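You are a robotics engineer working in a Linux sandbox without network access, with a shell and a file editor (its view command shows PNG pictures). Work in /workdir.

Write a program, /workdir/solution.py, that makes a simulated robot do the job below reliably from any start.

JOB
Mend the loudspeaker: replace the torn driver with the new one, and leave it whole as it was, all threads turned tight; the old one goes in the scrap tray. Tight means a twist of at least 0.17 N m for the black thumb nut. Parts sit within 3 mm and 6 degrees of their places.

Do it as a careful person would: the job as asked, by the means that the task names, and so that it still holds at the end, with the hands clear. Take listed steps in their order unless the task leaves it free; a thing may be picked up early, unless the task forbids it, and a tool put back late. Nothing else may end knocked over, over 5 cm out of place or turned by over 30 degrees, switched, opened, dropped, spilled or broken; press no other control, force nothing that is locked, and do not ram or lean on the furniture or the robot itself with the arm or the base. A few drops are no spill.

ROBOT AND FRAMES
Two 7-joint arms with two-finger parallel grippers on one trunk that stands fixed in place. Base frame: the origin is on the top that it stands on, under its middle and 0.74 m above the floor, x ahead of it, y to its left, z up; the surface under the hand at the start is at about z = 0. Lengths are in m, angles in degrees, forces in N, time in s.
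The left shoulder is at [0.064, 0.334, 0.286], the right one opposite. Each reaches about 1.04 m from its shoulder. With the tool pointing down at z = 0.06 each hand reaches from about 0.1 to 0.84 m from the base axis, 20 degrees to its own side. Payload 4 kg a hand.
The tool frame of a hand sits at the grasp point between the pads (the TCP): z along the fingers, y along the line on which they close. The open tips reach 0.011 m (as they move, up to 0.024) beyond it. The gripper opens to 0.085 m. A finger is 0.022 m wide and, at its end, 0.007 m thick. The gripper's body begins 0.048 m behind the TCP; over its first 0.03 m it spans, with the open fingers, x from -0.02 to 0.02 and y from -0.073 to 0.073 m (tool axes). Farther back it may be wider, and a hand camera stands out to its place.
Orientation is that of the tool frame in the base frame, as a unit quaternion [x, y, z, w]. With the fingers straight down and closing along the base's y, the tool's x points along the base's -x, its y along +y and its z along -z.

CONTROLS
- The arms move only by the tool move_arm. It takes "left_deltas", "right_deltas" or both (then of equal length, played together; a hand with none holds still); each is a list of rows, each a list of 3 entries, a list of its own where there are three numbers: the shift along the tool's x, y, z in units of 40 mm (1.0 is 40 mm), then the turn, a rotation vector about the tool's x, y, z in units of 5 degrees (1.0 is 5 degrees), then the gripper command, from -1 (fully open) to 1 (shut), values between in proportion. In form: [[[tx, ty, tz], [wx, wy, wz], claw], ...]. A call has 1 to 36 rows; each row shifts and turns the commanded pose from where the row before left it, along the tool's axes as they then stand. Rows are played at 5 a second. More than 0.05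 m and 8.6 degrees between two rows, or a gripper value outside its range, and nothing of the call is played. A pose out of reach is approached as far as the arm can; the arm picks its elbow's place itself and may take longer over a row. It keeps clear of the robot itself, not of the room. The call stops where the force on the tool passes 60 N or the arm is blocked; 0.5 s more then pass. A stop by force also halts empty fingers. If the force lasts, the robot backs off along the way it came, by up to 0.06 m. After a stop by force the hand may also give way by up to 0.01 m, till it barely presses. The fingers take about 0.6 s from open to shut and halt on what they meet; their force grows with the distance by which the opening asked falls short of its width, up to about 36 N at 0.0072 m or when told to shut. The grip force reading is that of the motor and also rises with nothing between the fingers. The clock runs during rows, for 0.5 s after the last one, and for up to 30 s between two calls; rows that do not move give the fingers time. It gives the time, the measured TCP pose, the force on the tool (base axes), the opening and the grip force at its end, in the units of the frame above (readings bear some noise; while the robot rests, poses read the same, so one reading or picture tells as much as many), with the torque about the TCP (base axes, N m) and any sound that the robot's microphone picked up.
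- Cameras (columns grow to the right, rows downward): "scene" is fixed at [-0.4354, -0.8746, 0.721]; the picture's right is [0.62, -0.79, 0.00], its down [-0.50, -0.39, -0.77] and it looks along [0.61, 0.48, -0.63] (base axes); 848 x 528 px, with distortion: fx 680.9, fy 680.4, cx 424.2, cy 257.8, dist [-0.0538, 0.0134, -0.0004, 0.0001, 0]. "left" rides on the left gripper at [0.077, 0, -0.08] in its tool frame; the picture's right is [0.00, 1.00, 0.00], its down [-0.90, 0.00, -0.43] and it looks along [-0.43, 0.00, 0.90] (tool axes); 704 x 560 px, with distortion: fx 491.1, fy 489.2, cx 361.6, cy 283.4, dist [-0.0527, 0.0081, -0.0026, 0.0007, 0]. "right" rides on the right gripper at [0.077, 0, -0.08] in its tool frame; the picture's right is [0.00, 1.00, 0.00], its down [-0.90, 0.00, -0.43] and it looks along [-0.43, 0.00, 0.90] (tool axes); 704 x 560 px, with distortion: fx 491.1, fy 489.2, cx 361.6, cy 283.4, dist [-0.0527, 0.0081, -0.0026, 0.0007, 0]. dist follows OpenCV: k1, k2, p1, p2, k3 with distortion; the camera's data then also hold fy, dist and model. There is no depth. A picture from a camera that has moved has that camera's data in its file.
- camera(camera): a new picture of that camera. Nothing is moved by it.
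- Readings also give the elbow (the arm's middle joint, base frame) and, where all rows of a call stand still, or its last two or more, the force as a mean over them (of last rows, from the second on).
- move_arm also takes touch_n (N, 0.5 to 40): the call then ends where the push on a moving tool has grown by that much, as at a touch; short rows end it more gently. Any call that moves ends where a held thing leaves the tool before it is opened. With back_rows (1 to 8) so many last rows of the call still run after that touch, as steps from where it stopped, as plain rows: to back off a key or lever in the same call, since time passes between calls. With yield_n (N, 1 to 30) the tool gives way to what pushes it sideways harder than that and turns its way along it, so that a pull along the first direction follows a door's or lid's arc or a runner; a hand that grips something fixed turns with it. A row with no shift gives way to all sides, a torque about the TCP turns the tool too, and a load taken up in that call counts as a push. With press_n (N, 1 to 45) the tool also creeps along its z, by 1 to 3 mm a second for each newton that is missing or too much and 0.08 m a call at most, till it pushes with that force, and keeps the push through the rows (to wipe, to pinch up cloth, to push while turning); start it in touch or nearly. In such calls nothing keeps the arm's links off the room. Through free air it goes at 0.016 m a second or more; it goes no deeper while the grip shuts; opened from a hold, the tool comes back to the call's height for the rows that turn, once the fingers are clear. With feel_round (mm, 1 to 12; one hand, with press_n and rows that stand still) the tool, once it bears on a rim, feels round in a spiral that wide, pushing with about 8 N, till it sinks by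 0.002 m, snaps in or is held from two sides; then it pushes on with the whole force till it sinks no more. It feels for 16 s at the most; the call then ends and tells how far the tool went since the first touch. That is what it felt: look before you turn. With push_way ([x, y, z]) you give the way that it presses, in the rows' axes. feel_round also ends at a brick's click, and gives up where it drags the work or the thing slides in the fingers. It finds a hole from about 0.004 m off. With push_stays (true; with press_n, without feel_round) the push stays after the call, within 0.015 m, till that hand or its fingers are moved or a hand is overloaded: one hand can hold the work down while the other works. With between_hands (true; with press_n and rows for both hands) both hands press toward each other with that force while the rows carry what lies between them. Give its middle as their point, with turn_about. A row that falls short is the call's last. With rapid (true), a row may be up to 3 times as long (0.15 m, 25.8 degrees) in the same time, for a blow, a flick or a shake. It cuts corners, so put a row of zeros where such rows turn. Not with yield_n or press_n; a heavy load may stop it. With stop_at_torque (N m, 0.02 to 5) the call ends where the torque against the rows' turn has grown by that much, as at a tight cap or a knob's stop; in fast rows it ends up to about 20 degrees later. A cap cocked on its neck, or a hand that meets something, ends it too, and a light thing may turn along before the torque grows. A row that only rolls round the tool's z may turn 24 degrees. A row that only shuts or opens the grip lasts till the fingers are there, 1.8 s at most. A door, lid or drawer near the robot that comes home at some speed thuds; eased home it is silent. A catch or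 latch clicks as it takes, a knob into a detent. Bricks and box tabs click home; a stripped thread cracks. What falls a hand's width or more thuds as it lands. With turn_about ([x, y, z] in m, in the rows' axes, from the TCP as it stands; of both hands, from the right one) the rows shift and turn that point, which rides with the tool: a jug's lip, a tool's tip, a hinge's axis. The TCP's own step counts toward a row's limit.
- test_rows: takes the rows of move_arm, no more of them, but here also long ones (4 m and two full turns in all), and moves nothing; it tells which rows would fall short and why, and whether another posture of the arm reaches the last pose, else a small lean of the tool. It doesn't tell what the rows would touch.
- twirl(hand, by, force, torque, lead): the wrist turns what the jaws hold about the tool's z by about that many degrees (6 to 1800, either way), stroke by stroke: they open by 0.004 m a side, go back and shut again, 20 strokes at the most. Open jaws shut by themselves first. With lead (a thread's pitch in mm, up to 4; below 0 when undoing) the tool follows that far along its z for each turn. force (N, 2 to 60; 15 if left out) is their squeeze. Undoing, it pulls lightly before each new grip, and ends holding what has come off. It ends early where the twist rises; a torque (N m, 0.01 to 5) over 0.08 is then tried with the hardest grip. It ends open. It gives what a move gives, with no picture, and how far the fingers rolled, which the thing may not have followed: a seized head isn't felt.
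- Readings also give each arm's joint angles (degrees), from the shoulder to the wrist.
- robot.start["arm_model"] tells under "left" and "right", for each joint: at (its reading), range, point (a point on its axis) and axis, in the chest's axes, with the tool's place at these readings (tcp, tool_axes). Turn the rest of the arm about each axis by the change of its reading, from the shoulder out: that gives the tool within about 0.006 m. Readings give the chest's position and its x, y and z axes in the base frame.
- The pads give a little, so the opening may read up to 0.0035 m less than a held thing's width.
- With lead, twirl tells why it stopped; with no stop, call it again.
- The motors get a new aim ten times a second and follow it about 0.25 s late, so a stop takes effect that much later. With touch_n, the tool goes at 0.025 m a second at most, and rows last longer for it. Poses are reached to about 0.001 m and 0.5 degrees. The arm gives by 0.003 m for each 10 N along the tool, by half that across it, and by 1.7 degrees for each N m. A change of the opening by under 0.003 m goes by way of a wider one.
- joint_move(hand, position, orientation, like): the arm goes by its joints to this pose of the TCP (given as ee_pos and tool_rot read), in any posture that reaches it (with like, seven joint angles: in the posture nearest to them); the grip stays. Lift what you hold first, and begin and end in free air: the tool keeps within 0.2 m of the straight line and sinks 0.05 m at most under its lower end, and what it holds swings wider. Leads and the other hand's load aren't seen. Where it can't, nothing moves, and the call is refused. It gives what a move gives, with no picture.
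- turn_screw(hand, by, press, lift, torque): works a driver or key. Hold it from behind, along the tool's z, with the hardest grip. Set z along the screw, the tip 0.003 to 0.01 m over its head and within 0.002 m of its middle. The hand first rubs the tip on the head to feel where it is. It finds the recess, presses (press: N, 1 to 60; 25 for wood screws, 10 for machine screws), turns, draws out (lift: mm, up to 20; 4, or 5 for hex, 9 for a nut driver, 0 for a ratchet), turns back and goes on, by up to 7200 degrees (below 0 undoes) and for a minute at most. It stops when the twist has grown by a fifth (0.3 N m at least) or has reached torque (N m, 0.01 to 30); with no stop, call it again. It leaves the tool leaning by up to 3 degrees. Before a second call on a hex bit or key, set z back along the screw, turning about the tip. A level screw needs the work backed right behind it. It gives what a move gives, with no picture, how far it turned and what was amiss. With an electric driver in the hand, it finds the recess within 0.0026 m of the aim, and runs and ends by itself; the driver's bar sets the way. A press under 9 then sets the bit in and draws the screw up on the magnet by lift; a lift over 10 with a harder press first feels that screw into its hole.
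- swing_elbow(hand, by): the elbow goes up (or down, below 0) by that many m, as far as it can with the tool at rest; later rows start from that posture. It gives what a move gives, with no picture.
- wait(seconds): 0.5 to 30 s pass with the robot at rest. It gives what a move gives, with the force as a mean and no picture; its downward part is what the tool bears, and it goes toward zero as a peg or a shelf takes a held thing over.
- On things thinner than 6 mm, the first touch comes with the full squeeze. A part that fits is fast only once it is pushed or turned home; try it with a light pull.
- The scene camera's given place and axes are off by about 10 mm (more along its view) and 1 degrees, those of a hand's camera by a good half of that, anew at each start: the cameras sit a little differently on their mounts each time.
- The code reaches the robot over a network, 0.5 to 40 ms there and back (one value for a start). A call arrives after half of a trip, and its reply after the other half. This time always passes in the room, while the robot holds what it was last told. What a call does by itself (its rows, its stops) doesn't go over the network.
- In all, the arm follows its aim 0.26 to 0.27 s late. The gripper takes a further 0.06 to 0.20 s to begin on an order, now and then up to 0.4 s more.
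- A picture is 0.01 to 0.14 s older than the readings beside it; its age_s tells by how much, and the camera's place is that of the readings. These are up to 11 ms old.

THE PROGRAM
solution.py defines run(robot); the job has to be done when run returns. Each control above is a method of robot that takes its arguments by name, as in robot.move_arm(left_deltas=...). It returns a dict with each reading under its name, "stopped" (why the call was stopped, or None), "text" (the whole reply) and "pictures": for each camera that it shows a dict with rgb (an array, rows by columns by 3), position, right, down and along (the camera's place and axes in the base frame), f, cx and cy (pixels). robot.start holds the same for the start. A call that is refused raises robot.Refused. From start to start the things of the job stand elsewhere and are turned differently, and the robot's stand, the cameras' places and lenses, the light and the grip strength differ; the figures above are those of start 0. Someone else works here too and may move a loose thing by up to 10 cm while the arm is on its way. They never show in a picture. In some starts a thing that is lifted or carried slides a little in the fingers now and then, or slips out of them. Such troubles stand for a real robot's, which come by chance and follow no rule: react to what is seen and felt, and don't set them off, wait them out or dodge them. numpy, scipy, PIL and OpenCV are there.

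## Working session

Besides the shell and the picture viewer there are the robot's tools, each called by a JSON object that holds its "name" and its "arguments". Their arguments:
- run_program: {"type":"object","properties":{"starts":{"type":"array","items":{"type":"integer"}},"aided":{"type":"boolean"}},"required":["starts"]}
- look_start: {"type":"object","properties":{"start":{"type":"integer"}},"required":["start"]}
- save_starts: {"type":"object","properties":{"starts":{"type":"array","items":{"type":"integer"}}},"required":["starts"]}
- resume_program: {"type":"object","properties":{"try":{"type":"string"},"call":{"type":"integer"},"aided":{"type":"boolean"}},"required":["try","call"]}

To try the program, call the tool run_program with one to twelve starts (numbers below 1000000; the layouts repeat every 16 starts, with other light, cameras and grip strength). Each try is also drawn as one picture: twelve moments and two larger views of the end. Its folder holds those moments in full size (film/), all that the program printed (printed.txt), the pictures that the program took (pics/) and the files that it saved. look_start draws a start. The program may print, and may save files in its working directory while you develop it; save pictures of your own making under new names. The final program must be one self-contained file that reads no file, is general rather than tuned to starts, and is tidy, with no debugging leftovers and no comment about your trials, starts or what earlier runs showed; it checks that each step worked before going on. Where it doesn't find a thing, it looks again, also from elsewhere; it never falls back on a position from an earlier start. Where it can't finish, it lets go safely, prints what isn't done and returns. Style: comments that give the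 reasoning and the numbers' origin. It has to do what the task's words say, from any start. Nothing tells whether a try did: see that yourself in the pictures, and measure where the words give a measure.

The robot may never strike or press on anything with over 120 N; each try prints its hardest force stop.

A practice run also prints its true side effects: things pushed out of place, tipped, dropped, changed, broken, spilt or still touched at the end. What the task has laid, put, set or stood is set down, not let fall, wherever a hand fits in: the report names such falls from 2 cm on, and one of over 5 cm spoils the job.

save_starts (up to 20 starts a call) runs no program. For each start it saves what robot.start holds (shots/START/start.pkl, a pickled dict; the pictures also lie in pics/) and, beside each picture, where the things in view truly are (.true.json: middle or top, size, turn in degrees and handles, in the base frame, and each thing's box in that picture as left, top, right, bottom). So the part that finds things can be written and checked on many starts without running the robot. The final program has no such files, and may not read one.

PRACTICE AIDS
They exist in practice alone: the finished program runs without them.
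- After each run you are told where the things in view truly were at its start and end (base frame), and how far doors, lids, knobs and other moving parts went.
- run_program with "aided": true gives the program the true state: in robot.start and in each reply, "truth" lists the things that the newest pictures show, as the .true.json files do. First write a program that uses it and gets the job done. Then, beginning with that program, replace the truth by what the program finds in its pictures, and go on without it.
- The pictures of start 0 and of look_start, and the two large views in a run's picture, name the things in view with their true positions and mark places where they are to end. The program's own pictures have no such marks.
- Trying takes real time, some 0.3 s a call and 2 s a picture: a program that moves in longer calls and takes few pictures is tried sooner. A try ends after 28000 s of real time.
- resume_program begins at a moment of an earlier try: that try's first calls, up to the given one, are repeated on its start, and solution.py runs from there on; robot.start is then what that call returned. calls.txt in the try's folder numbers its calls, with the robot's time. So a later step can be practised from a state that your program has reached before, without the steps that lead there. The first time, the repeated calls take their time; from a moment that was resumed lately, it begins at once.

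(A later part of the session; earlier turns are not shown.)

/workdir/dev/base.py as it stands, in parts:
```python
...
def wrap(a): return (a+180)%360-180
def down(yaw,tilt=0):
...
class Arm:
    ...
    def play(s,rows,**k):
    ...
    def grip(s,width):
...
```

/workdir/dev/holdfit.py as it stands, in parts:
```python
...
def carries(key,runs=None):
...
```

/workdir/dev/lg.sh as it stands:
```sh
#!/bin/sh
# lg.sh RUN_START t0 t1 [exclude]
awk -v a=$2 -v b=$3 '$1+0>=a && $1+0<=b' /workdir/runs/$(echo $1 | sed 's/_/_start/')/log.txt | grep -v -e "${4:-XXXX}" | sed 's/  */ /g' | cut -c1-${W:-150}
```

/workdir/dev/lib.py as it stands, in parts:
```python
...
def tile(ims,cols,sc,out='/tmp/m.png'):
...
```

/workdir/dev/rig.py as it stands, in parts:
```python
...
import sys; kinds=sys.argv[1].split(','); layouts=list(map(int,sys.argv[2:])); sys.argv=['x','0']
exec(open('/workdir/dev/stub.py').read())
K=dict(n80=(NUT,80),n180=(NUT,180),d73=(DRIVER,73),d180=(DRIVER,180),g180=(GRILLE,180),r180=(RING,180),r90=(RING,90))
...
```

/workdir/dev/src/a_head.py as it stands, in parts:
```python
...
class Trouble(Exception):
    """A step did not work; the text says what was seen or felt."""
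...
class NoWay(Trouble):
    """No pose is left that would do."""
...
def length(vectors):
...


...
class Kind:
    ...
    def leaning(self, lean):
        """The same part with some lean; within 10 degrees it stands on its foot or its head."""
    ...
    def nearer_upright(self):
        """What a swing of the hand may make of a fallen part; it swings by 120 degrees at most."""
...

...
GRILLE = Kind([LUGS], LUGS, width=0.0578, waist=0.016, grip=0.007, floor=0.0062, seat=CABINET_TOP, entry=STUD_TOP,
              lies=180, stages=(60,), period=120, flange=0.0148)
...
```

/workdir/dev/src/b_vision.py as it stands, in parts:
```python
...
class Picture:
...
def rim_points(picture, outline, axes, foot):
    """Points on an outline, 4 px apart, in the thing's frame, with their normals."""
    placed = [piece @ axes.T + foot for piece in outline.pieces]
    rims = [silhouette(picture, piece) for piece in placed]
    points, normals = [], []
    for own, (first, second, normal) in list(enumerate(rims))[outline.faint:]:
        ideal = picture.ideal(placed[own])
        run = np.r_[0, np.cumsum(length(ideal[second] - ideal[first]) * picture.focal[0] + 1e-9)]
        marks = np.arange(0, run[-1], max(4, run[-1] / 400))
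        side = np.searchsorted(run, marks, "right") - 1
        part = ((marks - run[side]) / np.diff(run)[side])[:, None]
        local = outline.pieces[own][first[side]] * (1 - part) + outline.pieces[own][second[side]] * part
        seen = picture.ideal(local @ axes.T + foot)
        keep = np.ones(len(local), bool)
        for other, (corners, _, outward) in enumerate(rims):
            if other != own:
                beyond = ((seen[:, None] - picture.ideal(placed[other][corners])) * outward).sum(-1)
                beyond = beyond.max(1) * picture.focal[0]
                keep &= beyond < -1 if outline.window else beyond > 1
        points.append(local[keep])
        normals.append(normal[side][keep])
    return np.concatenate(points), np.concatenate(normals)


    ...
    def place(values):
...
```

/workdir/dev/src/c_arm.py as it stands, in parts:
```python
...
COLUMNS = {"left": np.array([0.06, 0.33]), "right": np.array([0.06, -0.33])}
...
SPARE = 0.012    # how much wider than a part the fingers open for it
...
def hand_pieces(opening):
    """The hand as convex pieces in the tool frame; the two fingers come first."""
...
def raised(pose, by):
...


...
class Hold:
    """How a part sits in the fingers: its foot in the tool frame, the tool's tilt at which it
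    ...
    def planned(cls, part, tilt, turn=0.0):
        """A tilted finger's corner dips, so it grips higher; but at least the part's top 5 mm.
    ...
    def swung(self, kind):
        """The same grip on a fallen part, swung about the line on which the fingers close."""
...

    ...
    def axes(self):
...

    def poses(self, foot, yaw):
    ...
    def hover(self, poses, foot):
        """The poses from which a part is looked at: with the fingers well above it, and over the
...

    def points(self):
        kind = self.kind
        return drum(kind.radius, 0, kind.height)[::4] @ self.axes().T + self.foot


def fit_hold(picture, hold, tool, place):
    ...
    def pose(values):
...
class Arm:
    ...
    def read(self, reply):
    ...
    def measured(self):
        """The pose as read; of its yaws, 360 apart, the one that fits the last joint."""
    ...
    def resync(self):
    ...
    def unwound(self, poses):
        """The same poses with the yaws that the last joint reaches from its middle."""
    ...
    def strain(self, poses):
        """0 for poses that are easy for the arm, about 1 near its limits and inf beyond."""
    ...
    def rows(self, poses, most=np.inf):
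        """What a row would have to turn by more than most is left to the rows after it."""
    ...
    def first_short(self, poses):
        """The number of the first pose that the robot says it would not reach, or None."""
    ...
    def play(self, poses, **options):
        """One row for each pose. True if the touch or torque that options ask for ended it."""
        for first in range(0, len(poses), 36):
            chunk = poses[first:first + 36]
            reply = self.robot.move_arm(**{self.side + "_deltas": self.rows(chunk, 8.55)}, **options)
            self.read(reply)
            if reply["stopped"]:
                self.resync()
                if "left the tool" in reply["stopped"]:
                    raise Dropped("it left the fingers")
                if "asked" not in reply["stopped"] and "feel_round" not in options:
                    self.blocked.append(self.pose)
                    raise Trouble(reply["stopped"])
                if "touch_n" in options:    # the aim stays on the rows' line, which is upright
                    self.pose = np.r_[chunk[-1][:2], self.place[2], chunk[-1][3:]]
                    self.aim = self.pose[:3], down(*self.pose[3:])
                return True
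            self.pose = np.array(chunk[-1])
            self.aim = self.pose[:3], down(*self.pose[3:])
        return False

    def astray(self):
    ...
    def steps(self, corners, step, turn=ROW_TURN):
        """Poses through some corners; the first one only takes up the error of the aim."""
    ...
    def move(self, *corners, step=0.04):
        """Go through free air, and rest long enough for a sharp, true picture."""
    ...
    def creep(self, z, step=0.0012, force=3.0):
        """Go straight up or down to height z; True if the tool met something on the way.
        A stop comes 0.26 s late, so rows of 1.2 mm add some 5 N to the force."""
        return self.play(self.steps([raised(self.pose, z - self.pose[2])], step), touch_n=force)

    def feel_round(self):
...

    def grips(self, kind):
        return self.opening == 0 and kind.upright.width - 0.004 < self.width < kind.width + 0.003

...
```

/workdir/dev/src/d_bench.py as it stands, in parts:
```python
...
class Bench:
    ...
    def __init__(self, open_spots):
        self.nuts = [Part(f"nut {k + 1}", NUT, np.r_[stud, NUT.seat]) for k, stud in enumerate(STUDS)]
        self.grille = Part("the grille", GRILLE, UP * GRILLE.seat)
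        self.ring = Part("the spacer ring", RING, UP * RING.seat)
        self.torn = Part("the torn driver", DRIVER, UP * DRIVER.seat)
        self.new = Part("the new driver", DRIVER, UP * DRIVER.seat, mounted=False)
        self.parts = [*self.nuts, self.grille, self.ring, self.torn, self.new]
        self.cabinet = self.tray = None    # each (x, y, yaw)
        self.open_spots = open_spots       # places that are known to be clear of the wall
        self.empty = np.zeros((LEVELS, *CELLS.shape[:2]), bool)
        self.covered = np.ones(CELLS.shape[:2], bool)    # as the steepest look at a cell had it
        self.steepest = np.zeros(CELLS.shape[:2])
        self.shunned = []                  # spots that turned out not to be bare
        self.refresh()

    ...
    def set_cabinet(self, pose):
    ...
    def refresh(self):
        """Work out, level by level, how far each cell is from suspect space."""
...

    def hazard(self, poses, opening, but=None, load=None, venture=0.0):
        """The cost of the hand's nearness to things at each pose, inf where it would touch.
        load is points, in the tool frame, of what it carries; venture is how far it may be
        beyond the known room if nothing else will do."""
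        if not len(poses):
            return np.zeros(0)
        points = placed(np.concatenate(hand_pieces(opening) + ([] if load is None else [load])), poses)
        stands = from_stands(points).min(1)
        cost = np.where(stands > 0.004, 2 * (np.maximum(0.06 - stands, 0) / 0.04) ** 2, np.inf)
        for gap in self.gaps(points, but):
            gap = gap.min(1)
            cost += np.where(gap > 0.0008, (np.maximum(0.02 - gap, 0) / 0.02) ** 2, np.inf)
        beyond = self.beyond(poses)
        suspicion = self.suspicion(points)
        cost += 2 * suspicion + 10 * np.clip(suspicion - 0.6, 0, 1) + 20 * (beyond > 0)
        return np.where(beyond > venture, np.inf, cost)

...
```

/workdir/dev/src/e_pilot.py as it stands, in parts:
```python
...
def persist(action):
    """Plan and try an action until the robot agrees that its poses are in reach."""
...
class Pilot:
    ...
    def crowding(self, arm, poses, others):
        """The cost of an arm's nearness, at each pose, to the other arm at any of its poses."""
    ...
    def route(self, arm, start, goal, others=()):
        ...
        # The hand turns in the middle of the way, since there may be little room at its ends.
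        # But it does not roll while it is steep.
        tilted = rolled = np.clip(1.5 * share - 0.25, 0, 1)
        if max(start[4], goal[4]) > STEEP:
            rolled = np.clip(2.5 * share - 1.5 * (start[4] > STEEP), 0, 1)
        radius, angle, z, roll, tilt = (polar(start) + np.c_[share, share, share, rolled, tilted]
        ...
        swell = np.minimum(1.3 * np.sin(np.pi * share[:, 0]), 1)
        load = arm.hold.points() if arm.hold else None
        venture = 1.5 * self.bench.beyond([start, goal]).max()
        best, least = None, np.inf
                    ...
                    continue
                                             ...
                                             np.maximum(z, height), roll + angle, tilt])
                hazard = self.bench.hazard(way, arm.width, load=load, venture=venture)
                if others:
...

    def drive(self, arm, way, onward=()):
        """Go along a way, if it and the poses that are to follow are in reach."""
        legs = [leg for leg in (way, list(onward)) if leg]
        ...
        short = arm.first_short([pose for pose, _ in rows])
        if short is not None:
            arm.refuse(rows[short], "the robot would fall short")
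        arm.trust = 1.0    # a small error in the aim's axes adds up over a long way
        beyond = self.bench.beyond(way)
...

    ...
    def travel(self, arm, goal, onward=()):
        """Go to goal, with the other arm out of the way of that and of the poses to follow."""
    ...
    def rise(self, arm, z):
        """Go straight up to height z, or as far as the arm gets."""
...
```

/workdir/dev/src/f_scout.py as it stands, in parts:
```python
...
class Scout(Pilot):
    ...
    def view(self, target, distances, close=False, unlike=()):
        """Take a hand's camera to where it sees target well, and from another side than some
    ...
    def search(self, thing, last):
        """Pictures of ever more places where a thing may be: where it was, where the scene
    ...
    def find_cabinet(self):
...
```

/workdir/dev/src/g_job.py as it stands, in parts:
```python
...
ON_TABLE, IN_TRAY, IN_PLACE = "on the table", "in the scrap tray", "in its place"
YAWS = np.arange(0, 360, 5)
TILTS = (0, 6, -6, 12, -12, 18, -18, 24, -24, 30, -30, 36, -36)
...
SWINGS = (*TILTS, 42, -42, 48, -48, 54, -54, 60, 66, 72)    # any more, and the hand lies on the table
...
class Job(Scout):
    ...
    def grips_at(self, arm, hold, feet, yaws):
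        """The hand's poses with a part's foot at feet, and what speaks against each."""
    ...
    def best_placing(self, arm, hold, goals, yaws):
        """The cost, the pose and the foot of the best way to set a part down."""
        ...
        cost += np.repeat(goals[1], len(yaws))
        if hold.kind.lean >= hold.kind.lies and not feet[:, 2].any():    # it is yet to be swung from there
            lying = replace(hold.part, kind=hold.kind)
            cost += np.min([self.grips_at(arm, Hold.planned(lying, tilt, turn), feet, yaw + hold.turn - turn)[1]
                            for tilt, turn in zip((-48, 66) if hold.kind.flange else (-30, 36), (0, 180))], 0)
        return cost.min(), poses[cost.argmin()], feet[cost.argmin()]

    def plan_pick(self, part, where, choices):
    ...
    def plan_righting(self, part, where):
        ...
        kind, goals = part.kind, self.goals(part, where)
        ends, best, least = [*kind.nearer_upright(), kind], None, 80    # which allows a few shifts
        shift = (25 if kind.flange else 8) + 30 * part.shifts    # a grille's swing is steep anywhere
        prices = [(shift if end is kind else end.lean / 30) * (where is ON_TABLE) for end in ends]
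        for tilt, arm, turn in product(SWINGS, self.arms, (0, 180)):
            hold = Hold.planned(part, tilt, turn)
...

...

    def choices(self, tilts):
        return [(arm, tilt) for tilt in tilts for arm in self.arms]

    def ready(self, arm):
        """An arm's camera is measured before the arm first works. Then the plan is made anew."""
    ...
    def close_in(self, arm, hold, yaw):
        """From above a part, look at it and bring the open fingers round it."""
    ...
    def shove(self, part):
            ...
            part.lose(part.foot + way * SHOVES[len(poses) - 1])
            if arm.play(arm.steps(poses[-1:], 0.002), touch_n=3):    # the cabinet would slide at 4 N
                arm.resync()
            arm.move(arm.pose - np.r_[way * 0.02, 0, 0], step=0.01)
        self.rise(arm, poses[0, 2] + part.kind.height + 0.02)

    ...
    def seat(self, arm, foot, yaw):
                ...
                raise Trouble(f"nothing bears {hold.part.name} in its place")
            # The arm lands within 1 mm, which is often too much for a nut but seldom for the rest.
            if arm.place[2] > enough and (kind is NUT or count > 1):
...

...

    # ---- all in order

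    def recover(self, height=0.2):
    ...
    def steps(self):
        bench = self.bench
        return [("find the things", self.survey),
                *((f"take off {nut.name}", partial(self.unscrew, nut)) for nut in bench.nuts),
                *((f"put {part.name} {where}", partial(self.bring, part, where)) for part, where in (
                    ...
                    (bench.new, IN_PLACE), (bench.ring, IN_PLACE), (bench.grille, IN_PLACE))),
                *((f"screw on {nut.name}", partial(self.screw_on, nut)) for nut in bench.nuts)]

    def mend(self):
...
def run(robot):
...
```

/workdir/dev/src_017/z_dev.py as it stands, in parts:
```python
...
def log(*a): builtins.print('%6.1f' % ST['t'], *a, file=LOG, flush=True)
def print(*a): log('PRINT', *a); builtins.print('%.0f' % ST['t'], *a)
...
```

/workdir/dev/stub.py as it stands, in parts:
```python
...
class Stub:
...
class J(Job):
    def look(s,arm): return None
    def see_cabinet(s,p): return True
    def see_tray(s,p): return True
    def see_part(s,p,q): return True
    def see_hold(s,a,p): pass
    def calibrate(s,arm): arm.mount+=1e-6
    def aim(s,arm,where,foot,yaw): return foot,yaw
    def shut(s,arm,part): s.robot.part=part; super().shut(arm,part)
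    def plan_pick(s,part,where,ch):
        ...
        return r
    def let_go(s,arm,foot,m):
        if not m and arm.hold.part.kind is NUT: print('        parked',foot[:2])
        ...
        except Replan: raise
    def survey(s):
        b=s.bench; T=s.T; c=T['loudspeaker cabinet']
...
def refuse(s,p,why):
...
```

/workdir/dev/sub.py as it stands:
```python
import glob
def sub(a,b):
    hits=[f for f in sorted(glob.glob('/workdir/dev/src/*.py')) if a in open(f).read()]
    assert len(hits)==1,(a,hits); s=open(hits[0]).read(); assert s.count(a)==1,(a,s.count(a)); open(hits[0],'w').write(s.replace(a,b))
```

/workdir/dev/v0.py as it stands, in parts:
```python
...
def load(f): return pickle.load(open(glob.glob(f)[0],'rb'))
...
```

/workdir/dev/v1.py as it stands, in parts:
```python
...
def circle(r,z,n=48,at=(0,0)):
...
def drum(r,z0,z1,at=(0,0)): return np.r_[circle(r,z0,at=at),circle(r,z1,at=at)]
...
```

```bash
cd /workdir; W=200 sh dev/lg.sh 026_267 230 760 | grep -v drive | head -40; echo; W=200 sh dev/lg.sh 026_267 1530 1600
```

```text
 237.1 swing right [ 22. -24. -14. 120. 1. 66. -20.]
 243.9 examine True [169.5 42.4 0. ] | err [1.5 1.4 0. ] yaw 89.0 tilt 0
 243.9 STEP 1 take off nut 1 calls 115 cpu 61
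 243.9 plan_turning nut 1 left tilt 0.0 -41..71 at 39
 261.8 swing left [ 73. 33. -23. 83. 13. 66. 145.]
 313.0 swing left [ 97. 39. 24. 81. -17. 64. -145.]
 313.0 calibrate left [-11.1 -1.1 -4.2] [0.646 0.003 0.201] n 492 rms 0.44
 313.0 replan: the arm has been elsewhere meanwhile
 313.0 plan_turning nut 1 left tilt 0.0 -41..71 at 39
 323.0 test: left hand would fall short: row 4, 5, 6, 7, 8, 9, 10, 11 (row 4: the arm would meet the robot's body; short by 0.0 m and 4.0 degrees; no clear posture reaches the last pose from here; it 
 323.0 test: left hand would fall short: row 4, 5, 6, 7, 8, 9, 10, 11 (row 4: the arm would meet the other arm; short by 0.001 m and 8.0 degrees; no clear posture reaches the last pose from here; it d
 323.0 stroke_ends [31. 71.]
 324.6 see_cabinet True [0.88] [ 92.6 -172.7] 144.19 | err [ 0.6 -0.3 0. ] yaw 0.2 tilt 0
 331.1 creep False to 135.2 at (66.7 -207.8 136.7 y38.6 t-0.1) f [-0.3 -0.4 -1.3]
 378.7 see_cabinet True [0.55] [ 91.5 -173.1] 143.85 | err [ 0.4 -0.6 0. ] yaw -0.1 tilt 0
 428.8 see_cabinet True [0.55] [ 90.7 -173.3] 143.73 | err [0.6 0.1 0. ] yaw -0.3 tilt 0
 478.6 see_cabinet True [0.54] [ 90.7 -174.2] 143.68 | err [ 0.6 -0.7 0. ] yaw -0.3 tilt 0
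 530.5 see_cabinet True [0.55] [ 89.5 -174.4] 143.42 | err [ 0.5 -0. 0. ] yaw 0.4 tilt 0
 582.4 see_cabinet True [0.55] [ 88.5 -174.6] 143.12 | err [ 0.6 -0.2 0. ] yaw 0.1 tilt 0
 635.1 see_cabinet True [0.52] [ 88.1 -176.3] 143.62 | err [0. 0.1 0. ] yaw -0.4 tilt 0
 688.2 see_cabinet True [0.53] [ 87.3 -177.4] 143.69 | err [0.3 0.1 0. ] yaw -0.3 tilt 0
 701.5 creep False to 139.3 at (63.2 -207.6 137.7 y71.0 t0.0) f [-3.1 1.2 -1.2]
 703.4 creep False to 146.3 at (65.9 -209.0 146.9 y70.9 t-0.2) f [-1.1 0.4 -0.6]
 704.6 text ['left hand out of reach, approached as far as the arm can: row 3 (row 3: the arm would meet the other arm; short by 0.007 m and 0.0 degrees)']
 706.9 text ['left hand out of reach, approached as far as the arm can: row 2 (row 2: the arm would meet the other arm; short by 0.004 m and 0.0 degrees)']
 706.9 PRINT Trying to take off nut 1: the left arm fell short
 706.9 test: left hand would fall short: row 2, 3, 4, 5, 6 (row 2: the arm would meet the other arm; short by 0.009 m and 0.0 degrees; no clear posture reaches the last pose from here; it does with th
 708.3 STEP 1 take off nut 1 calls 415 cpu 68
 712.1 test: left hand would fall short: row 1, 2 (row 1: the arm would meet the other arm; short by 0.039 m and 0.0 degrees; another posture of the arm reaches the last pose)
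 712.1 replan: the robot would fall short
 731.1 swing left [ 60. 25. -19. 106. 10. 50. 37.]
 736.2 swing left [ 57. 28. -18. 100. 10. 53. 82.]
 738.4 see_hold nut 1 True [0.82] sunk 1.6 foot-plan [-5.2 0.3 -1.6] dtilt 0.0 w 0.0245 | err [0.6 0.5 0.4] yaw 64.0 tilt 2
 743.0 creep True to 31.1 at (215.6 -81.2 38.7 y-160.1 t0.4) f [-0.1 0.3 0.2]
 745.9 see_part nut 1 True [1.00] [219.9 -79.1 0. ] | err [-0.1 -0.1 0. ] yaw 64.0 tilt 0
 745.9 STEP 2 take off nut 2 calls 434 cpu 70
 745.9 plan_turning nut 2 left tilt 0.0 -65..79 at -9

1535.9 drive left (159.6 31.9 397.1 y-71.5 t0.0) top 0.40 q [79. -1. 7.] elb 0.01
1538.7 drive right (243.9 -484.3 420.0 y-40.0 t0.0) top 0.42 q [-20. -11. 15.] elb 0.03
1548.3 drive left (199.8 -397.9 61.5 y-120.0 t12.0) top 0.40 q [75. 68. -3.] elb 0.01
1549.2 see_part the grille True [0.46] [ 198.1 -401.4 0. ] | err [ 0.5 -0.4 0. ] yaw -0.5 tilt 0
1556.6 creep False to 26.5 at (198.5 -398.6 26.4 y-120.0 t12.3) f [-0.5 0.3 -0.3]
1560.3 see_hold the grille True [0.46] sunk 0.0 foot-plan [-1.3 -0.1 -0.3] dtilt 0.1 w 0.0581 | err [ 0.3 -0.7 -0. ] yaw 150.0 tilt 0
1563.8 text ['left hand out of reach, approached as far as the arm can: row 11 (row 11: the arm would meet the other arm; short by 0.015 m and 0.0 degrees)']
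1566.1 text ['left hand out of reach, approached as far as the arm can: row 2 (row 2: the arm would meet the other arm; short by 0.01 m and 0.0 degrees)']
1566.1 PRINT Trying to put the grille in its place: the left arm fell short
1567.5 STEP 9 put the grille in its place calls 794 cpu 103
1570.7 drive right (297.5 -529.3 330.0 y-40.0 t0.0) top 0.42 q [-22. -0. 19.] elb 0.00
1570.7 test: left hand would fall short: row 3, 4, 5, 6, 7, 8, 9, 10 (row 3: the arm would meet the other arm; short by 0.067 m and 2.0 degrees; another posture of the arm reaches the last pose)
1570.7 replan: the robot would fall short
1570.7 test: left hand would fall short: row 3, 4, 5, 6, 7, 8, 9, 10 (row 3: the arm would meet the other arm; short by 0.113 m and 1.0 degrees; another posture of the arm reaches the last pose)
1570.7 replan: the robot would fall short
1576.2 drive left (91.0 -174.6 156.5 y-125.2 t12.1) top 0.33 q [77. 30. -6.] elb 0.02
1576.2 see_hold the grille True [0.46] sunk 0.1 foot-plan [-1.7 -0.1 -0.5] dtilt -0.1 w 0.0574 | err [ 0.1 0. -0.9] yaw 139.0 tilt 0
1576.2 see_cabinet True [1.00] [ 89.9 -176.5] 144.28 | err [ 0.8 -0.1 0. ] yaw 0.3 tilt 0
1577.9 see_hold the grille True [1.00] sunk 0.1 foot-plan [-1.7 -0.1 -0.5] dtilt 0.0 w 0.0574 | err [ 0.6 -0.1 -0.5] yaw 144.0 tilt 0
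1577.9 see_cabinet True [0.98] [ 90.2 -176.4] 144.33 | err [ 1.1 -0. 0. ] yaw 0.3 tilt 0
1584.0 creep True to 105.4 at (91.4 -174.3 111.3 y-120.0 t12.1) f [0.5 0.5 0.4]
1587.3 see_cabinet True [0.40] [ 90. -176.6] 144.27 | err [ 0.9 -0.2 0. ] yaw 0.3 tilt 0
1587.3 see_part the grille True [0.43] [ 90. -176.6 85. ] | err [ 0.6 -1. 0. ] yaw 0.1 tilt 0
1587.3 STEP 10 screw on nut 1 calls 808 cpu 105
1587.3 noway: no hand can turn nut 1
1587.3 PRINT Trying to screw on nut 1: no hand can turn nut 1
1589.5 STEP 10 screw on nut 1 calls 810 cpu 105
1595.0 drive left (220.4 -11.3 202.5 y-90.0 t12.0) top 0.20 q [62. 10. 3.] elb 0.01
```

```bash
cd /workdir; grep -h -B1 -A2 "went since" runs/02[0-6]_*/log.txt runs/01[7-9]*/log.txt | grep -e "went since" | sed 's/.*touch: //' | sort | uniq -c | sort -k2 | awk '{printf "%s %s %s | ", $2,$3,$4}' | fold -w 200; echo; cat > /tmp/st.py <<'E'
import re,glob,numpy as np,collections
R=collections.defaultdict(list); T=[]
for f in sorted(glob.glob('runs/02[0-6]_*/log.txt')):
    lay=int(f.split('start')[1].split('/')[0])%16; first=last=None; done=False
    for l in open(f):
        m=re.search(r'drive (\w+) \(([-\d.]+) ([-\d.]+)',l)
        if m: at=(m.group(1),float(m.group(2)),float(m.group(3)))
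        m=re.search(r'STEP (\d+)',l)
        if m: step=int(m.group(1))
        m=re.search(r'stroke_ends \[\s*([-\d.]+)\s+([-\d.]+)',l)
        if m:
            d=min(np.hypot(at[1]-60,at[2]-s*330) for s in (1,-1)); R[lay,(step-1)%9].append((round(d),at[0][0],round(float(m.group(2))-float(m.group(1)))))
        m=re.search(r'see_cabinet True \[[\d.]+\] \[([^\]]*)\] ([-\d.]+)',l)
        if m and step>0:
            last=np.r_[np.array(m.group(1).split(),float),float(m.group(2))]; first=last if first is None else first
        done|='is mended' in l
    if done and step==12 and f[5:8]>='024': T.append((f[5:17],np.round(last-first)))
for k in sorted(R):
    if min(r[2] for r in R[k])<130: print(k,R[k][-8:])
for t in T: print(*t)
E
python3 /tmp/st.py
```

```text
[-0.0001, -0.0002, -0.0052]'] | [-0.0001, 0.0013, -0.006]'] | [-0.0002, 0.0002, -0.0056]'] | [-0.0003, -0.0002, -0.0001]'] | [-0.0004, -0.0002, 0.0]'] | [-0.0004, -0.0005, -0.0058]'] | [-0.0004, 0.001
, -0.0055]'] | [-0.0005, -0.0009, 0.0]'] | [-0.0005, 0.0008, -0.0058]'] | [-0.0005, 0.0011, -0.0055]'] | [-0.0005, 0.0015, -0.0061]'] | [-0.0009, 0.002, -0.0001]'] | [-0.0009, 0.002, -0.0028]'] | [-0.
0012, 0.0019, -0.0002]'] | [-0.0012, 0.0067, 0.0]'] | [-0.0013, 0.0021, -0.0069]'] | [-0.0015, 0.0012, -0.0002]'] | [-0.0015, 0.0013, 0.0009]'] | [-0.0017, -0.0013, -0.0067]'] | [-0.0035, 0.0004, -0.0
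005]'] | [-0.0041, 0.0072, -0.0002]'] | [-0.0047, 0.0017, -0.0006]'] | [-0.0056, 0.0038, -0.0002]'] | [-0.0082, 0.0006, -0.0003]'] | [0.0, 0.0, 0.0]'] | [0.0001, -0.0001, -0.0001]'] | [0.0001, -0.0001
, 0.0]'] | [0.0001, -0.0018, 0.0]'] | [0.0001, 0.0002, 0.0]'] | [0.0001, 0.0006, -0.0047]'] | [0.0002, -0.0005, -0.0001]'] | [0.0002, 0.0, 0.0001]'] | [0.0003, 0.0, 0.0]'] | [0.0003, 0.0007, -0.0059]'
] | [0.0003, 0.0021, -0.0003]'] | [0.0007, -0.0009, -0.0022]'] | [0.0009, 0.0037, -0.0004]'] | [0.001, 0.0007, 0.0]'] | [0.0011, 0.0027, -0.0008]'] | [0.0016, 0.0027, -0.0003]'] | [0.002, 0.0034, -0.0
003]'] | [0.0069, 0.0046, -0.0004]'] | 
(0, 1) [(184, 'r', 80), (192, 'r', 104), (191, 'r', 88), (189, 'r', 88), (185, 'r', 80), (191, 'r', 88), (190, 'r', 88), (189, 'r', 80)]
(0, 2) [(264, 'r', 168), (262, 'r', 168), (257, 'r', 184), (211, 'r', 192), (184, 'r', 80), (263, 'r', 176), (259, 'r', 176), (260, 'r', 168)]
(0, 8) [(221, 'r', 192), (190, 'r', 88), (262, 'r', 168)]
(1, 2) [(122, 'l', 16), (124, 'l', 80), (122, 'l', 80), (124, 'l', 80), (192, 'l', 192), (189, 'l', 192), (122, 'l', 80), (119, 'l', 22)]
(1, 8) [(191, 'l', 192), (191, 'l', 192), (122, 'l', 80)]
(5, 0) [(172, 'r', 192), (174, 'r', 192), (173, 'r', 192), (172, 'r', 192), (172, 'r', 192), (173, 'r', 192), (172, 'r', 192), (172, 'r', 128)]
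(7, 2) [(189, 'r', 160), (192, 'r', 176), (215, 'r', 192), (141, 'l', 184), (191, 'r', 160), (193, 'r', 128), (191, 'r', 152), (193, 'r', 128)]
(11, 0) [(123, 'l', 72), (122, 'l', 16), (124, 'l', 32), (123, 'l', 32), (122, 'l', 32), (124, 'l', 40), (123, 'l', 40), (122, 'l', 40)]
025_start229 [-2. -1. -0.]
025_start231 [ 3. -2. -2.]
025_start234 [ 1. -1. -1.]
025_start236 [-0.  2. -3.]
025_start237 [-1.  3.  0.]
026_start256 [-3.  3. -3.]
026_start262 [1. 0. 1.]
026_start263 [ 2. -4. -1.]
026_start264 [ 1.  0. -1.]
```

```bash
cd /workdir; for r in 258:1243:1490 259:1189:1435 265:1250:1470 283:1445:1775; do IFS=: read s a b <<< "$r"; echo == $s; W=175 sh dev/lg.sh 026_$s $a $b | grep -e plan_pick -e find_part -e PRINT -e noway -e STOP| uniq | tail -12; done; grep -h "INJECT" runs/026*/log.txt | wc -l
```

```text
== 258
1243.4 PRINT Trying to put the grille in its place: it left the fingers (injected)
1281.3 find_part the grille lean 180 yaw 269 [181.6 -26.8 0. ] | err [-0.5 -1. 0. ] yaw -1.0 tilt 180
1281.3 plan_pick the grille on the table left (184.9 -25.0 27.5 y-150.8 t24.0) (278.1 156.7 27.5 y60.0 t24.0) lean 180->180
1329.9 STOP stopped in row 8 (left hand): the arm was blocked (upper arm on something outside); the commanded pose is now the measured one [0.2247, 0.0218, 0.064] [-0.9, -0.8,
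1334.9 PRINT Trying to put the grille in its place: stopped in row 8 (left hand): the arm was blocked (upper arm on something outside); the commanded pose is now the measured 
1400.0 find_part the grille lean 180 yaw 256 [201.4 122.4 0. ]
1400.0 plan_pick the grille on the table left (200.5 118.7 27.5 y-104.1 t-24.0) (338.1 116.7 27.5 y-120.0 t-24.0) lean 180->180
1486.7 find_part the grille lean 180 yaw -100 [219.6 159.2 0. ]
1486.7 noway: no grip gets hold of the grille as it lies
1486.7 PRINT Trying to put the grille in its place: no grip gets hold of the grille as it lies
== 259
1238.1 find_part the grille lean 180 yaw 285 [145.1 -33.3 0. ] | err [0.6 0.2 0. ] yaw 135.0 tilt 180
1238.1 plan_pick the grille on the table right (147.8 -30.6 27.5 y45.2 t-24.0) (342.9 -577.6 27.5 y40.0 t-24.0) lean 180->180
1338.8 find_part the grille lean 180 yaw 40 [ 340.7 -579.1 0. ] | err [ 0.8 -0.2 0. ] yaw 130.0 tilt 180
1338.8 plan_pick the grille on the table right (343.6 -576.7 27.5 y39.9 t-24.0) (243.6 -441.3 27.5 y-20.0 t-24.0) lean 180->180
1433.3 find_part the grille lean 180 yaw -40 [ 239.2 -439.9 0. ] | err [ 0.2 -0.8 0. ] yaw 50.0 tilt 180
1433.3 noway: no grip gets hold of the grille as it lies
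1433.3 PRINT Trying to put the grille in its place: no grip gets hold of the grille as it lies
== 265
1283.4 find_part the grille lean 180 yaw 283 [230.5 -68. 0. ] | err [-0.4 0.5 0. ] yaw -106.0 tilt 180
1283.4 plan_pick the grille on the table right (233.2 -65.4 27.5 y43.5 t-24.0) (343.6 -578.7 27.5 y20.0 t-24.0) lean 180->180
1386.3 find_part the grille lean 180 yaw 20 [ 340.7 -579.1 0. ] | err [0.6 1.8 0. ] yaw -130.0 tilt 180
1386.3 plan_pick the grille on the table right (344.2 -577.9 27.5 y19.7 t-24.0) (102.9 -157.6 27.5 y40.0 t-24.0) lean 180->180
1467.5 find_part the grille lean 180 yaw 40 [ 360.4 -601.4 0. ]
1467.5 noway: no grip gets hold of the grille as it lies
1467.5 PRINT Trying to put the grille in its place: no grip gets hold of the grille as it lies
== 283
1445.3 PRINT Trying to put the grille in its place: it left the fingers (injected)
1498.6 find_part the grille lean 169.4865967070385 yaw 105 [236.9 -92.6 0. ] | err [0.1 1. 6. ] yaw 137.0 tilt 170
1498.6 plan_pick the grille on the table left (236.6 -91.7 36.4 y-75.1 t6.0) (-161.0 180.0 36.4 y-0.0 t6.0) lean 169->169
1539.0 PRINT Trying to put the grille in its place: the fingers shut to 0.013 on the grille
1584.1 find_part the grille lean 180 yaw 64 [ 208.2 -103.1 0. ] | err [0.2 0.2 0. ] yaw 154.0 tilt 180
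1584.1 plan_pick the grille on the table left (209.8 -99.7 27.5 y64.2 t-24.0) (-83.6 198.7 27.5 y-160.0 t-24.0) lean 180->180
1584.1 plan_pick the grille on the table right (209.8 -99.7 27.5 y64.2 t-24.0) (-122.9 -522.4 27.5 y-140.0 t-24.0) lean 180->180
1685.9 find_part the grille lean 180 yaw -145 [-118. -519.2 0. ] | err [ 0.6 -0.7 0. ] yaw -54.0 tilt 180
1685.9 plan_pick the grille on the table right (-121.0 -521.4 27.5 y-144.6 t-24.0) (218.1 -483.3 27.5 y-120.0 t-24.0) lean 180->180
1772.6 find_part the grille lean 180 yaw -120 [ -39.4 -500.4 0. ] | err [ 1. -0.4 0. ] yaw -30.0 tilt 180
1772.6 noway: no grip gets hold of the grille as it lies
1772.6 PRINT Trying to put the grille in its place: no grip gets hold of the grille as it lies
19
```

```bash
cd /workdir; cat > /tmp/drg.py <<'E'
import sys; sys.argv=['x','0']
exec(open('/workdir/dev/stub.py').read())
for st in (259,265,283,258):
    l=[x for x in open(f'/workdir/runs/026_start{st}/log.txt') if 'find_part' in x][-1]
    name,lean=re.search(r'find_part (.*) lean ([\d.]+)',l).groups()
    r=Stub(st%16); j=J(r); r.job=j
    d=load(f'/workdir/runs/026_start{st}/state_99.pkl'); b=j.bench; b.__dict__.update(d['bench']); b.empty=np.unpackbits(d['empty'])[:b.empty.size].reshape(b.empty.shape)>0
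    for p,v in zip(b.parts,d['parts']): p.mounted,p.foot,p.yaw,p.undone=v
    for a,v in zip(j.arms,d['arms']): a.mount=v[0]
    part=b.grille; part.kind=kind=GRILLE.leaning(180); b.refresh(); r.part=part; j.busy=j.arms[d['busy']=='right']
    goals=j.goals(part,ON_TABLE)
    print(st,part.foot,part.yaw,len(goals[0]),'spots',goals[1].min(),[k.lean for k in kind.nearer_upright()])
    for tilt,arm,turn in product(SWINGS,j.arms,(0,180)):
        hold=Hold.planned(part,tilt,turn); after=hold.swung(kind.nearer_upright()[0])
        if not min(SWINGS)<=after.tilt<=max(SWINGS): continue
        takes,cost=j.grips_at(arm,hold,part.foot,part.yaw-turn+np.arange(0,360,120))
        more,put,foot=j.best_placing(arm,after,goals,YAWS[::4])
        fe=np.repeat(goals[0],18,0); ya=np.tile(YAWS[::4],len(goals[0]))
        print('  ',arm.side,tilt,turn,'->',after.tilt,'take',cost,'strain',arm.strain(takes),'put %.1f'%more,foot,'takes anywhere',np.isfinite(j.grips_at(arm,hold,fe,ya)[1]).sum(),'puts strain ok',np.isfinite(arm.strain(arm.unwound(after.poses(fe,ya)))).sum())
E
python3 /tmp/drg.py; grep -h "plan_pick the grille.*180->60" runs/0*/log.txt | wc -l;  grep -l "plan_pick the grille.*180->60" runs/0*/log.txt
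```

```text
259 [ 0.22 -0.43  0.  ] -58.97817933954039 35 spots 1.1980259592193674 [60]
   left -48 0 -> 72.0 take [inf inf inf] strain [inf inf inf] put 14.4 [ 0.5  -0.56  0.  ] takes anywhere 7 puts strain ok 9
   right -48 0 -> 72.0 take [inf inf inf] strain [2.56 2.64  inf] put inf [ 0.42 -0.6   0.  ] takes anywhere 15 puts strain ok 1
   left -54 0 -> 66.0 take [inf inf inf] strain [inf inf inf] put 10.7 [ 0.3  -0.56  0.  ] takes anywhere 0 puts strain ok 8
   right -54 0 -> 66.0 take [inf inf inf] strain [3.24 3.29  inf] put inf [ 0.42 -0.6   0.  ] takes anywhere 0 puts strain ok 1
   left 66 180 -> -54.0 take [inf inf inf] strain [inf inf inf] put 9.2 [0.   0.18 0.  ] takes anywhere 1 puts strain ok 107
   right 66 180 -> -54.0 take [inf inf inf] strain [inf inf inf] put 8.7 [-0.02 -0.16  0.  ] takes anywhere 1 puts strain ok 247
   left 72 180 -> -48.0 take [inf inf inf] strain [inf inf inf] put 7.9 [0.   0.18 0.  ] takes anywhere 0 puts strain ok 139
   right 72 180 -> -48.0 take [inf inf inf] strain [inf inf inf] put 6.7 [ 0.02 -0.16  0.  ] takes anywhere 0 puts strain ok 284
265 [ 0.43 -0.63  0.  ] 10.69706686747881 34 spots 1.066336606824007 [60]
   left -48 0 -> 72.0 take [inf inf inf] strain [inf inf inf] put inf [ 0.06 -0.16  0.  ] takes anywhere 23 puts strain ok 10
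   right -48 0 -> 72.0 take [inf inf inf] strain [2.56  inf 2.58] put 11.4 [ 0.6  -0.54  0.  ] takes anywhere 29 puts strain ok 6
   left -54 0 -> 66.0 take [inf inf inf] strain [inf inf inf] put inf [ 0.06 -0.16  0.  ] takes anywhere 0 puts strain ok 7
   right -54 0 -> 66.0 take [inf inf inf] strain [3.24  inf 3.26] put 9.7 [ 0.6 -0.5  0. ] takes anywhere 0 puts strain ok 6
   left 66 180 -> -54.0 take [inf inf inf] strain [inf inf inf] put 8.5 [0.2  0.06 0.  ] takes anywhere 0 puts strain ok 133
   right 66 180 -> -54.0 take [inf inf inf] strain [inf inf inf] put 7.6 [ 0.1  -0.16  0.  ] takes anywhere 3 puts strain ok 242
   left 72 180 -> -48.0 take [inf inf inf] strain [inf inf inf] put 6.4 [0.2  0.06 0.  ] takes anywhere 0 puts strain ok 166
   right 72 180 -> -48.0 take [inf inf inf] strain [inf inf inf] put 6.0 [ 0.1  -0.16  0.  ] takes anywhere 0 puts strain ok 270
283 [-0.02 -0.48  0.  ] -121.54473802553174 40 spots 0.9550884374259028 [60]
   left -48 0 -> 72.0 take [inf inf inf] strain [inf inf inf] put 12.0 [ 0.22 -0.52  0.  ] takes anywhere 4 puts strain ok 24
   right -48 0 -> 72.0 take [3.93  inf  inf] strain [2.56  inf  inf] put inf [ 0.18 -0.48  0.  ] takes anywhere 40 puts strain ok 2
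   left -54 0 -> 66.0 take [inf inf inf] strain [inf inf inf] put 9.5 [ 0.22 -0.48  0.  ] takes anywhere 0 puts strain ok 25
   right -54 0 -> 66.0 take [inf inf inf] strain [3.24  inf  inf] put inf [ 0.18 -0.48  0.  ] takes anywhere 0 puts strain ok 3
   left 66 180 -> -54.0 take [inf inf inf] strain [inf inf inf] put 11.9 [-0.08  0.16  0.  ] takes anywhere 6 puts strain ok 69
   right 66 180 -> -54.0 take [inf inf inf] strain [inf inf inf] put 5.7 [ 0.18 -0.48  0.  ] takes anywhere 0 puts strain ok 289
   left 72 180 -> -48.0 take [inf inf inf] strain [inf inf inf] put 10.4 [-0.08  0.16  0.  ] takes anywhere 0 puts strain ok 69
   right 72 180 -> -48.0 take [inf inf inf] strain [inf inf inf] put 4.3 [ 0.18 -0.48  0.  ] takes anywhere 0 puts strain ok 326
258 [0.2  0.17 0.  ] -101.44739141444465 40 spots 1.3285745418008 [60]
   left -48 0 -> 72.0 take [4.08  inf  inf] strain [2.57 2.57  inf] put inf [ 0.   -0.16  0.  ] takes anywhere 24 puts strain ok 8
   right -48 0 -> 72.0 take [inf inf inf] strain [ inf 2.57 2.57] put 12.0 [0.36 0.16 0.  ] takes anywhere 36 puts strain ok 4
   left -54 0 -> 66.0 take [inf inf inf] strain [3.25 3.25  inf] put 10.8 [ 0.26 -0.5   0.  ] takes anywhere 0 puts strain ok 8
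   right -54 0 -> 66.0 take [inf inf inf] strain [ inf 3.25 3.25] put 10.4 [0.36 0.16 0.  ] takes anywhere 0 puts strain ok 4
   left 66 180 -> -54.0 take [inf inf inf] strain [inf inf inf] put 7.7 [-0.02  0.18  0.  ] takes anywhere 0 puts strain ok 180
   right 66 180 -> -54.0 take [inf inf inf] strain [5.52  inf  inf] put 7.5 [ 0.24 -0.42  0.  ] takes anywhere 2 puts strain ok 244
   left 72 180 -> -48.0 take [inf inf inf] strain [inf inf inf] put 6.8 [-0.02  0.18  0.  ] takes anywhere 0 puts strain ok 204
   right 72 180 -> -48.0 take [inf inf inf] strain [6.28  inf  inf] put 6.1 [ 0.24 -0.42  0.  ] takes anywhere 0 puts strain ok 287
13
runs/022_start192/log.txt
runs/022_start193/log.txt
runs/022_start197/log.txt
runs/022_start198/log.txt
runs/022_start201/log.txt
runs/022_start206/log.txt
runs/025_start233/log.txt
runs/025_start234/log.txt
runs/025_start245/log.txt
runs/026_start263/log.txt
```

```bash
cd /workdir; python3 - <<'E'
exec(open('/workdir/dev/sub.py').read())
sub("marks = np.arange(0, run[-1], max(4, run[-1] / 400))","marks = np.linspace(0, run[-1], int(min(run[-1] / 4, 400)) + 1, endpoint=False)")
sub('''                if "touch_n" in options:    # the aim stays on the rows' line, which is upright
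                    self.pose = np.r_[chunk[-1][:2], self.place[2], chunk[-1][3:]]
                    self.aim = self.pose[:3], down(*self.pose[3:])
                return True
            self.pose = np.array(chunk[-1])
            self.aim = self.pose[:3], down(*self.pose[3:])
        return False
''','''                return True
            self.told(chunk[-1])
        return False

    def told(self, pose):
        self.pose, self.aim = np.array(pose), (np.array(pose[:3]), down(*pose[3:]))
''')
sub('''        return self.play(self.steps([raised(self.pose, z - self.pose[2])], step), touch_n=force)
''','''        goal = raised(self.pose, z - self.pose[2])
        met = self.play(self.steps([goal], step), touch_n=force)
        if met:    # the aim stays on the rows' line
            self.told(raised(goal, self.place[2] - z))
        return met
''')
sub('''            if arm.play(arm.steps(poses[-1:], 0.002), touch_n=3):    # the cabinet would slide at 4 N
                arm.resync()
''','''            arm.play(arm.steps(poses[-1:], 0.002), touch_n=3)    # the cabinet would slide at 4 N
''')
sub('''            # The arm lands within 1 mm, which''','''            if arm.place[2] > enough:    # it may only have brushed the rim
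                arm.creep(pose[2] - 0.006, force=4)
            # The arm lands within 1 mm, which''')
sub('''        if short is not None:
            arm.refuse(rows[short], "the robot would fall short")
''','''        if short == 0:
            self.sidestep(arm)
        if short is not None:
            arm.refuse(rows[short], "the robot would fall short")
''')
sub('''    def drive(self, arm, way, onward=()):
''','''    def sidestep(self, arm):
        """Take a hand that can't go straight up a little farther from the other arm."""
        shifts, other = np.c_[circle(0.015, 0, count=12), np.zeros((12, 2))], self.other(arm)
        cost = sum(self.cost(arm, arm.pose + k * shifts, arm.width, load=arm.load()) for k in (1, 2))
        cost += self.crowding(arm, arm.pose + 2 * shifts, [other.pose])
        for index in np.argsort(cost)[:4]:
            if np.isfinite(cost[index]) and arm.first_short([arm.pose + 2 * shifts[index]]) is None:
                return arm.move(arm.pose + 2 * shifts[index], step=0.01)

    def drive(self, arm, way, onward=()):
''')
sub('''        load = arm.hold.points() if arm.hold else None
''','')
sub("self.bench.hazard(way, arm.width, load=load, venture=venture)","self.bench.hazard(way, arm.width, load=arm.load(), venture=venture)")
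sub('''
    def points(self):
        kind = self.kind
        return drum(kind.radius, 0, kind.height)[::4] @ self.axes().T + self.foot
''','')
sub('''    def grips(self, kind):
''','''    def load(self):
        """Points, in the tool frame, of what the hand carries."""
        hold = self.hold
        return [drum(hold.kind.radius, 0, hold.kind.height)[::4] @ hold.axes().T + hold.foot] if hold else []

    def grips(self, kind):
''')
sub("but=None, load=None, venture=0.0):","but=None, load=(), venture=0.0):")
sub("np.concatenate(hand_pieces(opening) + ([] if load is None else [load]))","np.concatenate([*hand_pieces(opening), *load])")
sub('''        load is points, in the tool frame, of what it carries; venture is how far it may be
        beyond the known room if nothing else will do."""''','''        venture is how far it may be beyond the known room if nothing else will do."""''')
sub('''        if hold.kind.lean >= hold.kind.lies and not feet[:, 2].any():    # it is yet to be swung from there
            lying = replace(hold.part, kind=hold.kind)
            cost += np.min([self.grips_at(arm, Hold.planned(lying, tilt, turn), feet, yaw + hold.turn - turn)[1]
                            for tilt, turn in zip((-48, 66) if hold.kind.flange else (-30, 36), (0, 180))], 0)
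        return cost.min(), poses[cost.argmin()], feet[cost.argmin()]
''','''        if hold.kind.lean > hold.kind.lies - 12 and not feet[:, 2].any():
            cost += self.next_swing(replace(hold.part, kind=hold.kind), feet, yaw + hold.turn)
        return cost.min(), poses[cost.argmin()], feet[cost.argmin()]

    def next_swing(self, part, feet, yaws):
        """What it takes to swing a fallen part from each of some places to the best of them."""
        end, costs = max(part.kind.nearer_upright(), key=lambda kind: kind.lean), []
        for arm, tilt in self.choices((-48, 66) if part.kind.flange else (-30, 36)):
            hold = Hold.planned(part, tilt, 180 * (tilt > 0))
            costs.append(self.grips_at(arm, hold, feet, yaws - hold.turn)[1]
                         + self.grips_at(arm, hold.swung(end), feet, yaws)[1].min())
        return np.min(costs, 0)
''')
sub('''    def choices(self, tilts):
        return [(arm, tilt) for tilt in tilts for arm in self.arms]
''','''    def choices(self, tilts):
        """All pairs of arm and tilt. A camera can't be measured on a grille that has fallen over."""
        return [(arm, tilt) for tilt in tilts for arm in self.arms if arm.mount.any() or self.bench.grille.kind is GRILLE]
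''')
sub("        for tilt, arm, turn in product(SWINGS, self.arms, (0, 180)):","        for (arm, tilt), turn in product(self.choices(SWINGS), (0, 180)):")
sub("None, 80    # which allows a few shifts","None, 110    # which allows three shifts")
sub('''    # ---- all in order
''','''    # ---- the whole loudspeaker

    def plan_slide(self, goal):
        """The arm, the hold and the poses before and after. The fingers pass between the nuts if
        they point at one, or away from it, and grip 5 mm off the grille's middle."""
        grille, yaws, best, least = self.bench.grille, np.arange(30, 360, 60), None, np.inf
        for (arm, tilt), off in product(self.choices(TILTS), (0.005, -0.005)):
            hold = Hold.planned(grille, tilt)
            hold.foot += off * hold.axes()[:, 0]
            takes, cost = self.grips_at(arm, hold, grille.foot, self.bench.cabinet[2] + yaws)
            puts = hold.poses(np.r_[goal[:2], GRILLE.seat], takes[:, 3] + wrap(goal[2] - self.bench.cabinet[2]))
            cost += arm.strain(puts) + abs(tilt) / 6 + 1.5 * (arm is not self.busy)
            if cost.min() < least:
                best, least = (arm, hold, takes[cost.argmin()], puts[cost.argmin()]), cost.min()
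        if best is None:
            raise NoWay("no hand can slide the loudspeaker")
        return best

    def slide(self, goal):
        """Grip the screwed-on grille, and slide the loudspeaker over the table to (x, y, yaw)."""
        def go():
            arm, hold, take, put = self.plan_slide(goal)
            self.ready(arm)
            self.travel(arm, hold.hover(take, hold.part.foot), [take, put])
            self.close_in(arm, hold, take[3])
            return arm, put
        arm, put = persist(go)
        arm.grip(0)
        aim = put
        for _ in range(3):    # the table's friction holds the hand back by some mm
            if not arm.grips(GRILLE) or arm.play(arm.steps([aim], 0.002, 2) + [aim] * 2, touch_n=12):
                raise Trouble("the loudspeaker does not slide")
            aim = aim + (put - arm.measured()) * (0.8, 0.8, 0, 0.8, 0)
        arm.play([put] * 2)
        arm.grip(GRILLE.width + SPARE)
        self.bench.set_cabinet(goal)
        self.rise(arm, 0.16)

    def measure_cabinet(self):
        if not self.see_cabinet(self.view(self.bench.grille.foot, (0.2, 0.24, 0.28, 0.34, 0.4), True)[1]):
            self.find_cabinet()
        return self.bench.cabinet

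    def pull_clear(self):
        """Within 0.135 of a column a hand can hardly turn, so the nuts are moved out to 0.145.
        Short strokes do the job too, and so this is tried only once."""
        bench = self.bench
        if bench.home is None:
            bench.home = bench.cabinet
            bench.home = self.measure_cabinet()
            out = min((nut.foot[:2] - column for nut in bench.nuts for column in COLUMNS.values()), key=length)
            if length(out) < 0.135:
                self.slide(bench.home + np.r_[out / length(out) * min(0.145 - length(out), 0.03), 0])

    def put_back(self):
        """Slide the loudspeaker to where it stood; tightening a nut may have turned it too."""
        for _ in range(3):
            off = self.measure_cabinet() - self.bench.home
            if length(off[:2]) < 0.0025 and abs(wrap(off[2])) < 4:
                return
            self.slide(self.bench.home)

    # ---- all in order
''')
sub('''        return [("find the things", self.survey),
''','''        return [("find the things", self.survey), ("pull the loudspeaker clear", self.pull_clear),
''')
sub('''partial(self.screw_on, nut)) for nut in bench.nuts)]
''','''partial(self.screw_on, nut)) for nut in bench.nuts),
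                ("slide the loudspeaker back", self.put_back)]
''')
sub('''        self.cabinet = self.tray = None    # each (x, y, yaw)
''','''        self.cabinet = self.tray = None    # each (x, y, yaw)
        self.home = None                   # the cabinet's, before the work on it
''')
E
grep -n "points()" dev/src/*.py dev/*.py | head; python3 - <<'E'
s=open('/workdir/dev/stub.py').read()
s=s.replace("    def let_go(s,","    def plan_slide(s,g):\n        r=super().plan_slide(g); s.robot.part=s.bench.grille; print('   slide',r[0].side,f(r[2]),f(r[3])); return r\n    def let_go(s,")
s=s.replace("    def survey(s):","    def put_back(s):\n        s.bench.set_cabinet(s.bench.cabinet+[0.003,0.003,-12]); super().put_back()\n    def survey(s):")
open('/workdir/dev/stub.py','w').write(s)
E
(python3 dev/stub.py 0 0 1 2 3 4 5 6 7 > /tmp/s0.txt 2>&1 &); python3 dev/stub.py 0 8 9 10 11 12 13 14 15 > /tmp/s1.txt 2>&1; sleep 15; cat /tmp/s0.txt /tmp/s1.txt | grep -e layout -e sim -e Trying -e Error -e slide
```

```text
layout 0
   slide right (0.029 -0.551 0.110 y-133 t0) (0.027 -0.554 0.110 y-121 t0)
  sim 1427 cpu 8
layout 1
   slide left (0.161 -0.196 0.110 y-68 t0) (0.176 -0.177 0.110 y-68 t0)
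   slide left (0.161 -0.196 0.110 y-68 t0) (0.176 -0.177 0.110 y-68 t0)
   slide left (0.180 -0.174 0.110 y-80 t0) (0.161 -0.196 0.110 y-68 t0)
  sim 1440 cpu 11
layout 2
   slide left (0.204 -0.228 0.110 y-56 t0) (0.200 -0.232 0.110 y-44 t0)
  sim 1471 cpu 15
layout 3
   slide left (0.218 -0.258 0.110 y-11 t0) (0.232 -0.254 0.110 y-11 t0)
   slide left (0.218 -0.258 0.110 y-11 t0) (0.232 -0.254 0.110 y-11 t0)
   slide left (0.235 -0.252 0.110 y-23 t0) (0.218 -0.258 0.110 y-11 t0)
  sim 1445 cpu 12
layout 4
   slide left (0.232 -0.241 0.110 y-96 t0) (0.228 -0.244 0.110 y-84 t0)
  sim 1400 cpu 12
layout 5
   slide right (0.158 0.154 0.110 y95 t0) (0.156 0.151 0.110 y107 t0)
  sim 1383 cpu 10
layout 6
   slide left (0.210 -0.276 0.110 y-22 t0) (0.220 -0.270 0.110 y-22 t0)
   slide left (0.210 -0.276 0.110 y-22 t0) (0.220 -0.270 0.110 y-22 t0)
   slide left (0.224 -0.266 0.110 y-34 t0) (0.210 -0.276 0.110 y-22 t0)
  sim 1499 cpu 10
layout 7
   slide right (0.245 -0.350 0.111 y17 t-12) (0.242 -0.351 0.111 y29 t-12)
  sim 1452 cpu 9
layout 8
   slide right (0.331 -0.308 0.110 y-56 t0) (0.329 -0.310 0.110 y-44 t0)
  sim 1395 cpu 10
layout 9
   slide left (0.240 -0.282 0.110 y-96 t0) (0.238 -0.285 0.110 y-84 t0)
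  sim 1476 cpu 12
layout 10
   slide left (0.227 -0.219 0.110 y-85 t0) (0.223 -0.222 0.110 y-73 t0)
  sim 1447 cpu 11
layout 11
   slide left (0.097 -0.173 0.110 y-6 t0) (0.098 -0.150 0.110 y-6 t0)
   slide left (0.097 -0.173 0.110 y-6 t0) (0.098 -0.150 0.110 y-6 t0)
   slide left (0.095 -0.142 0.110 y-78 t0) (0.090 -0.168 0.110 y-66 t0)
  sim 1500 cpu 12
layout 12
   slide left (0.250 -0.242 0.110 y-143 t0) (0.247 -0.244 0.110 y-131 t0)
  sim 1427 cpu 11
layout 13
   slide left (0.283 -0.272 0.110 y-37 t0) (0.281 -0.274 0.110 y-25 t0)
  sim 1403 cpu 9
layout 14
   slide left (0.255 -0.252 0.110 y-102 t0) (0.251 -0.255 0.110 y-90 t0)
  sim 1435 cpu 9
layout 15
   slide left (0.250 -0.250 0.110 y-20 t0) (0.248 -0.252 0.110 y-8 t0)
  sim 1437 cpu 10
```

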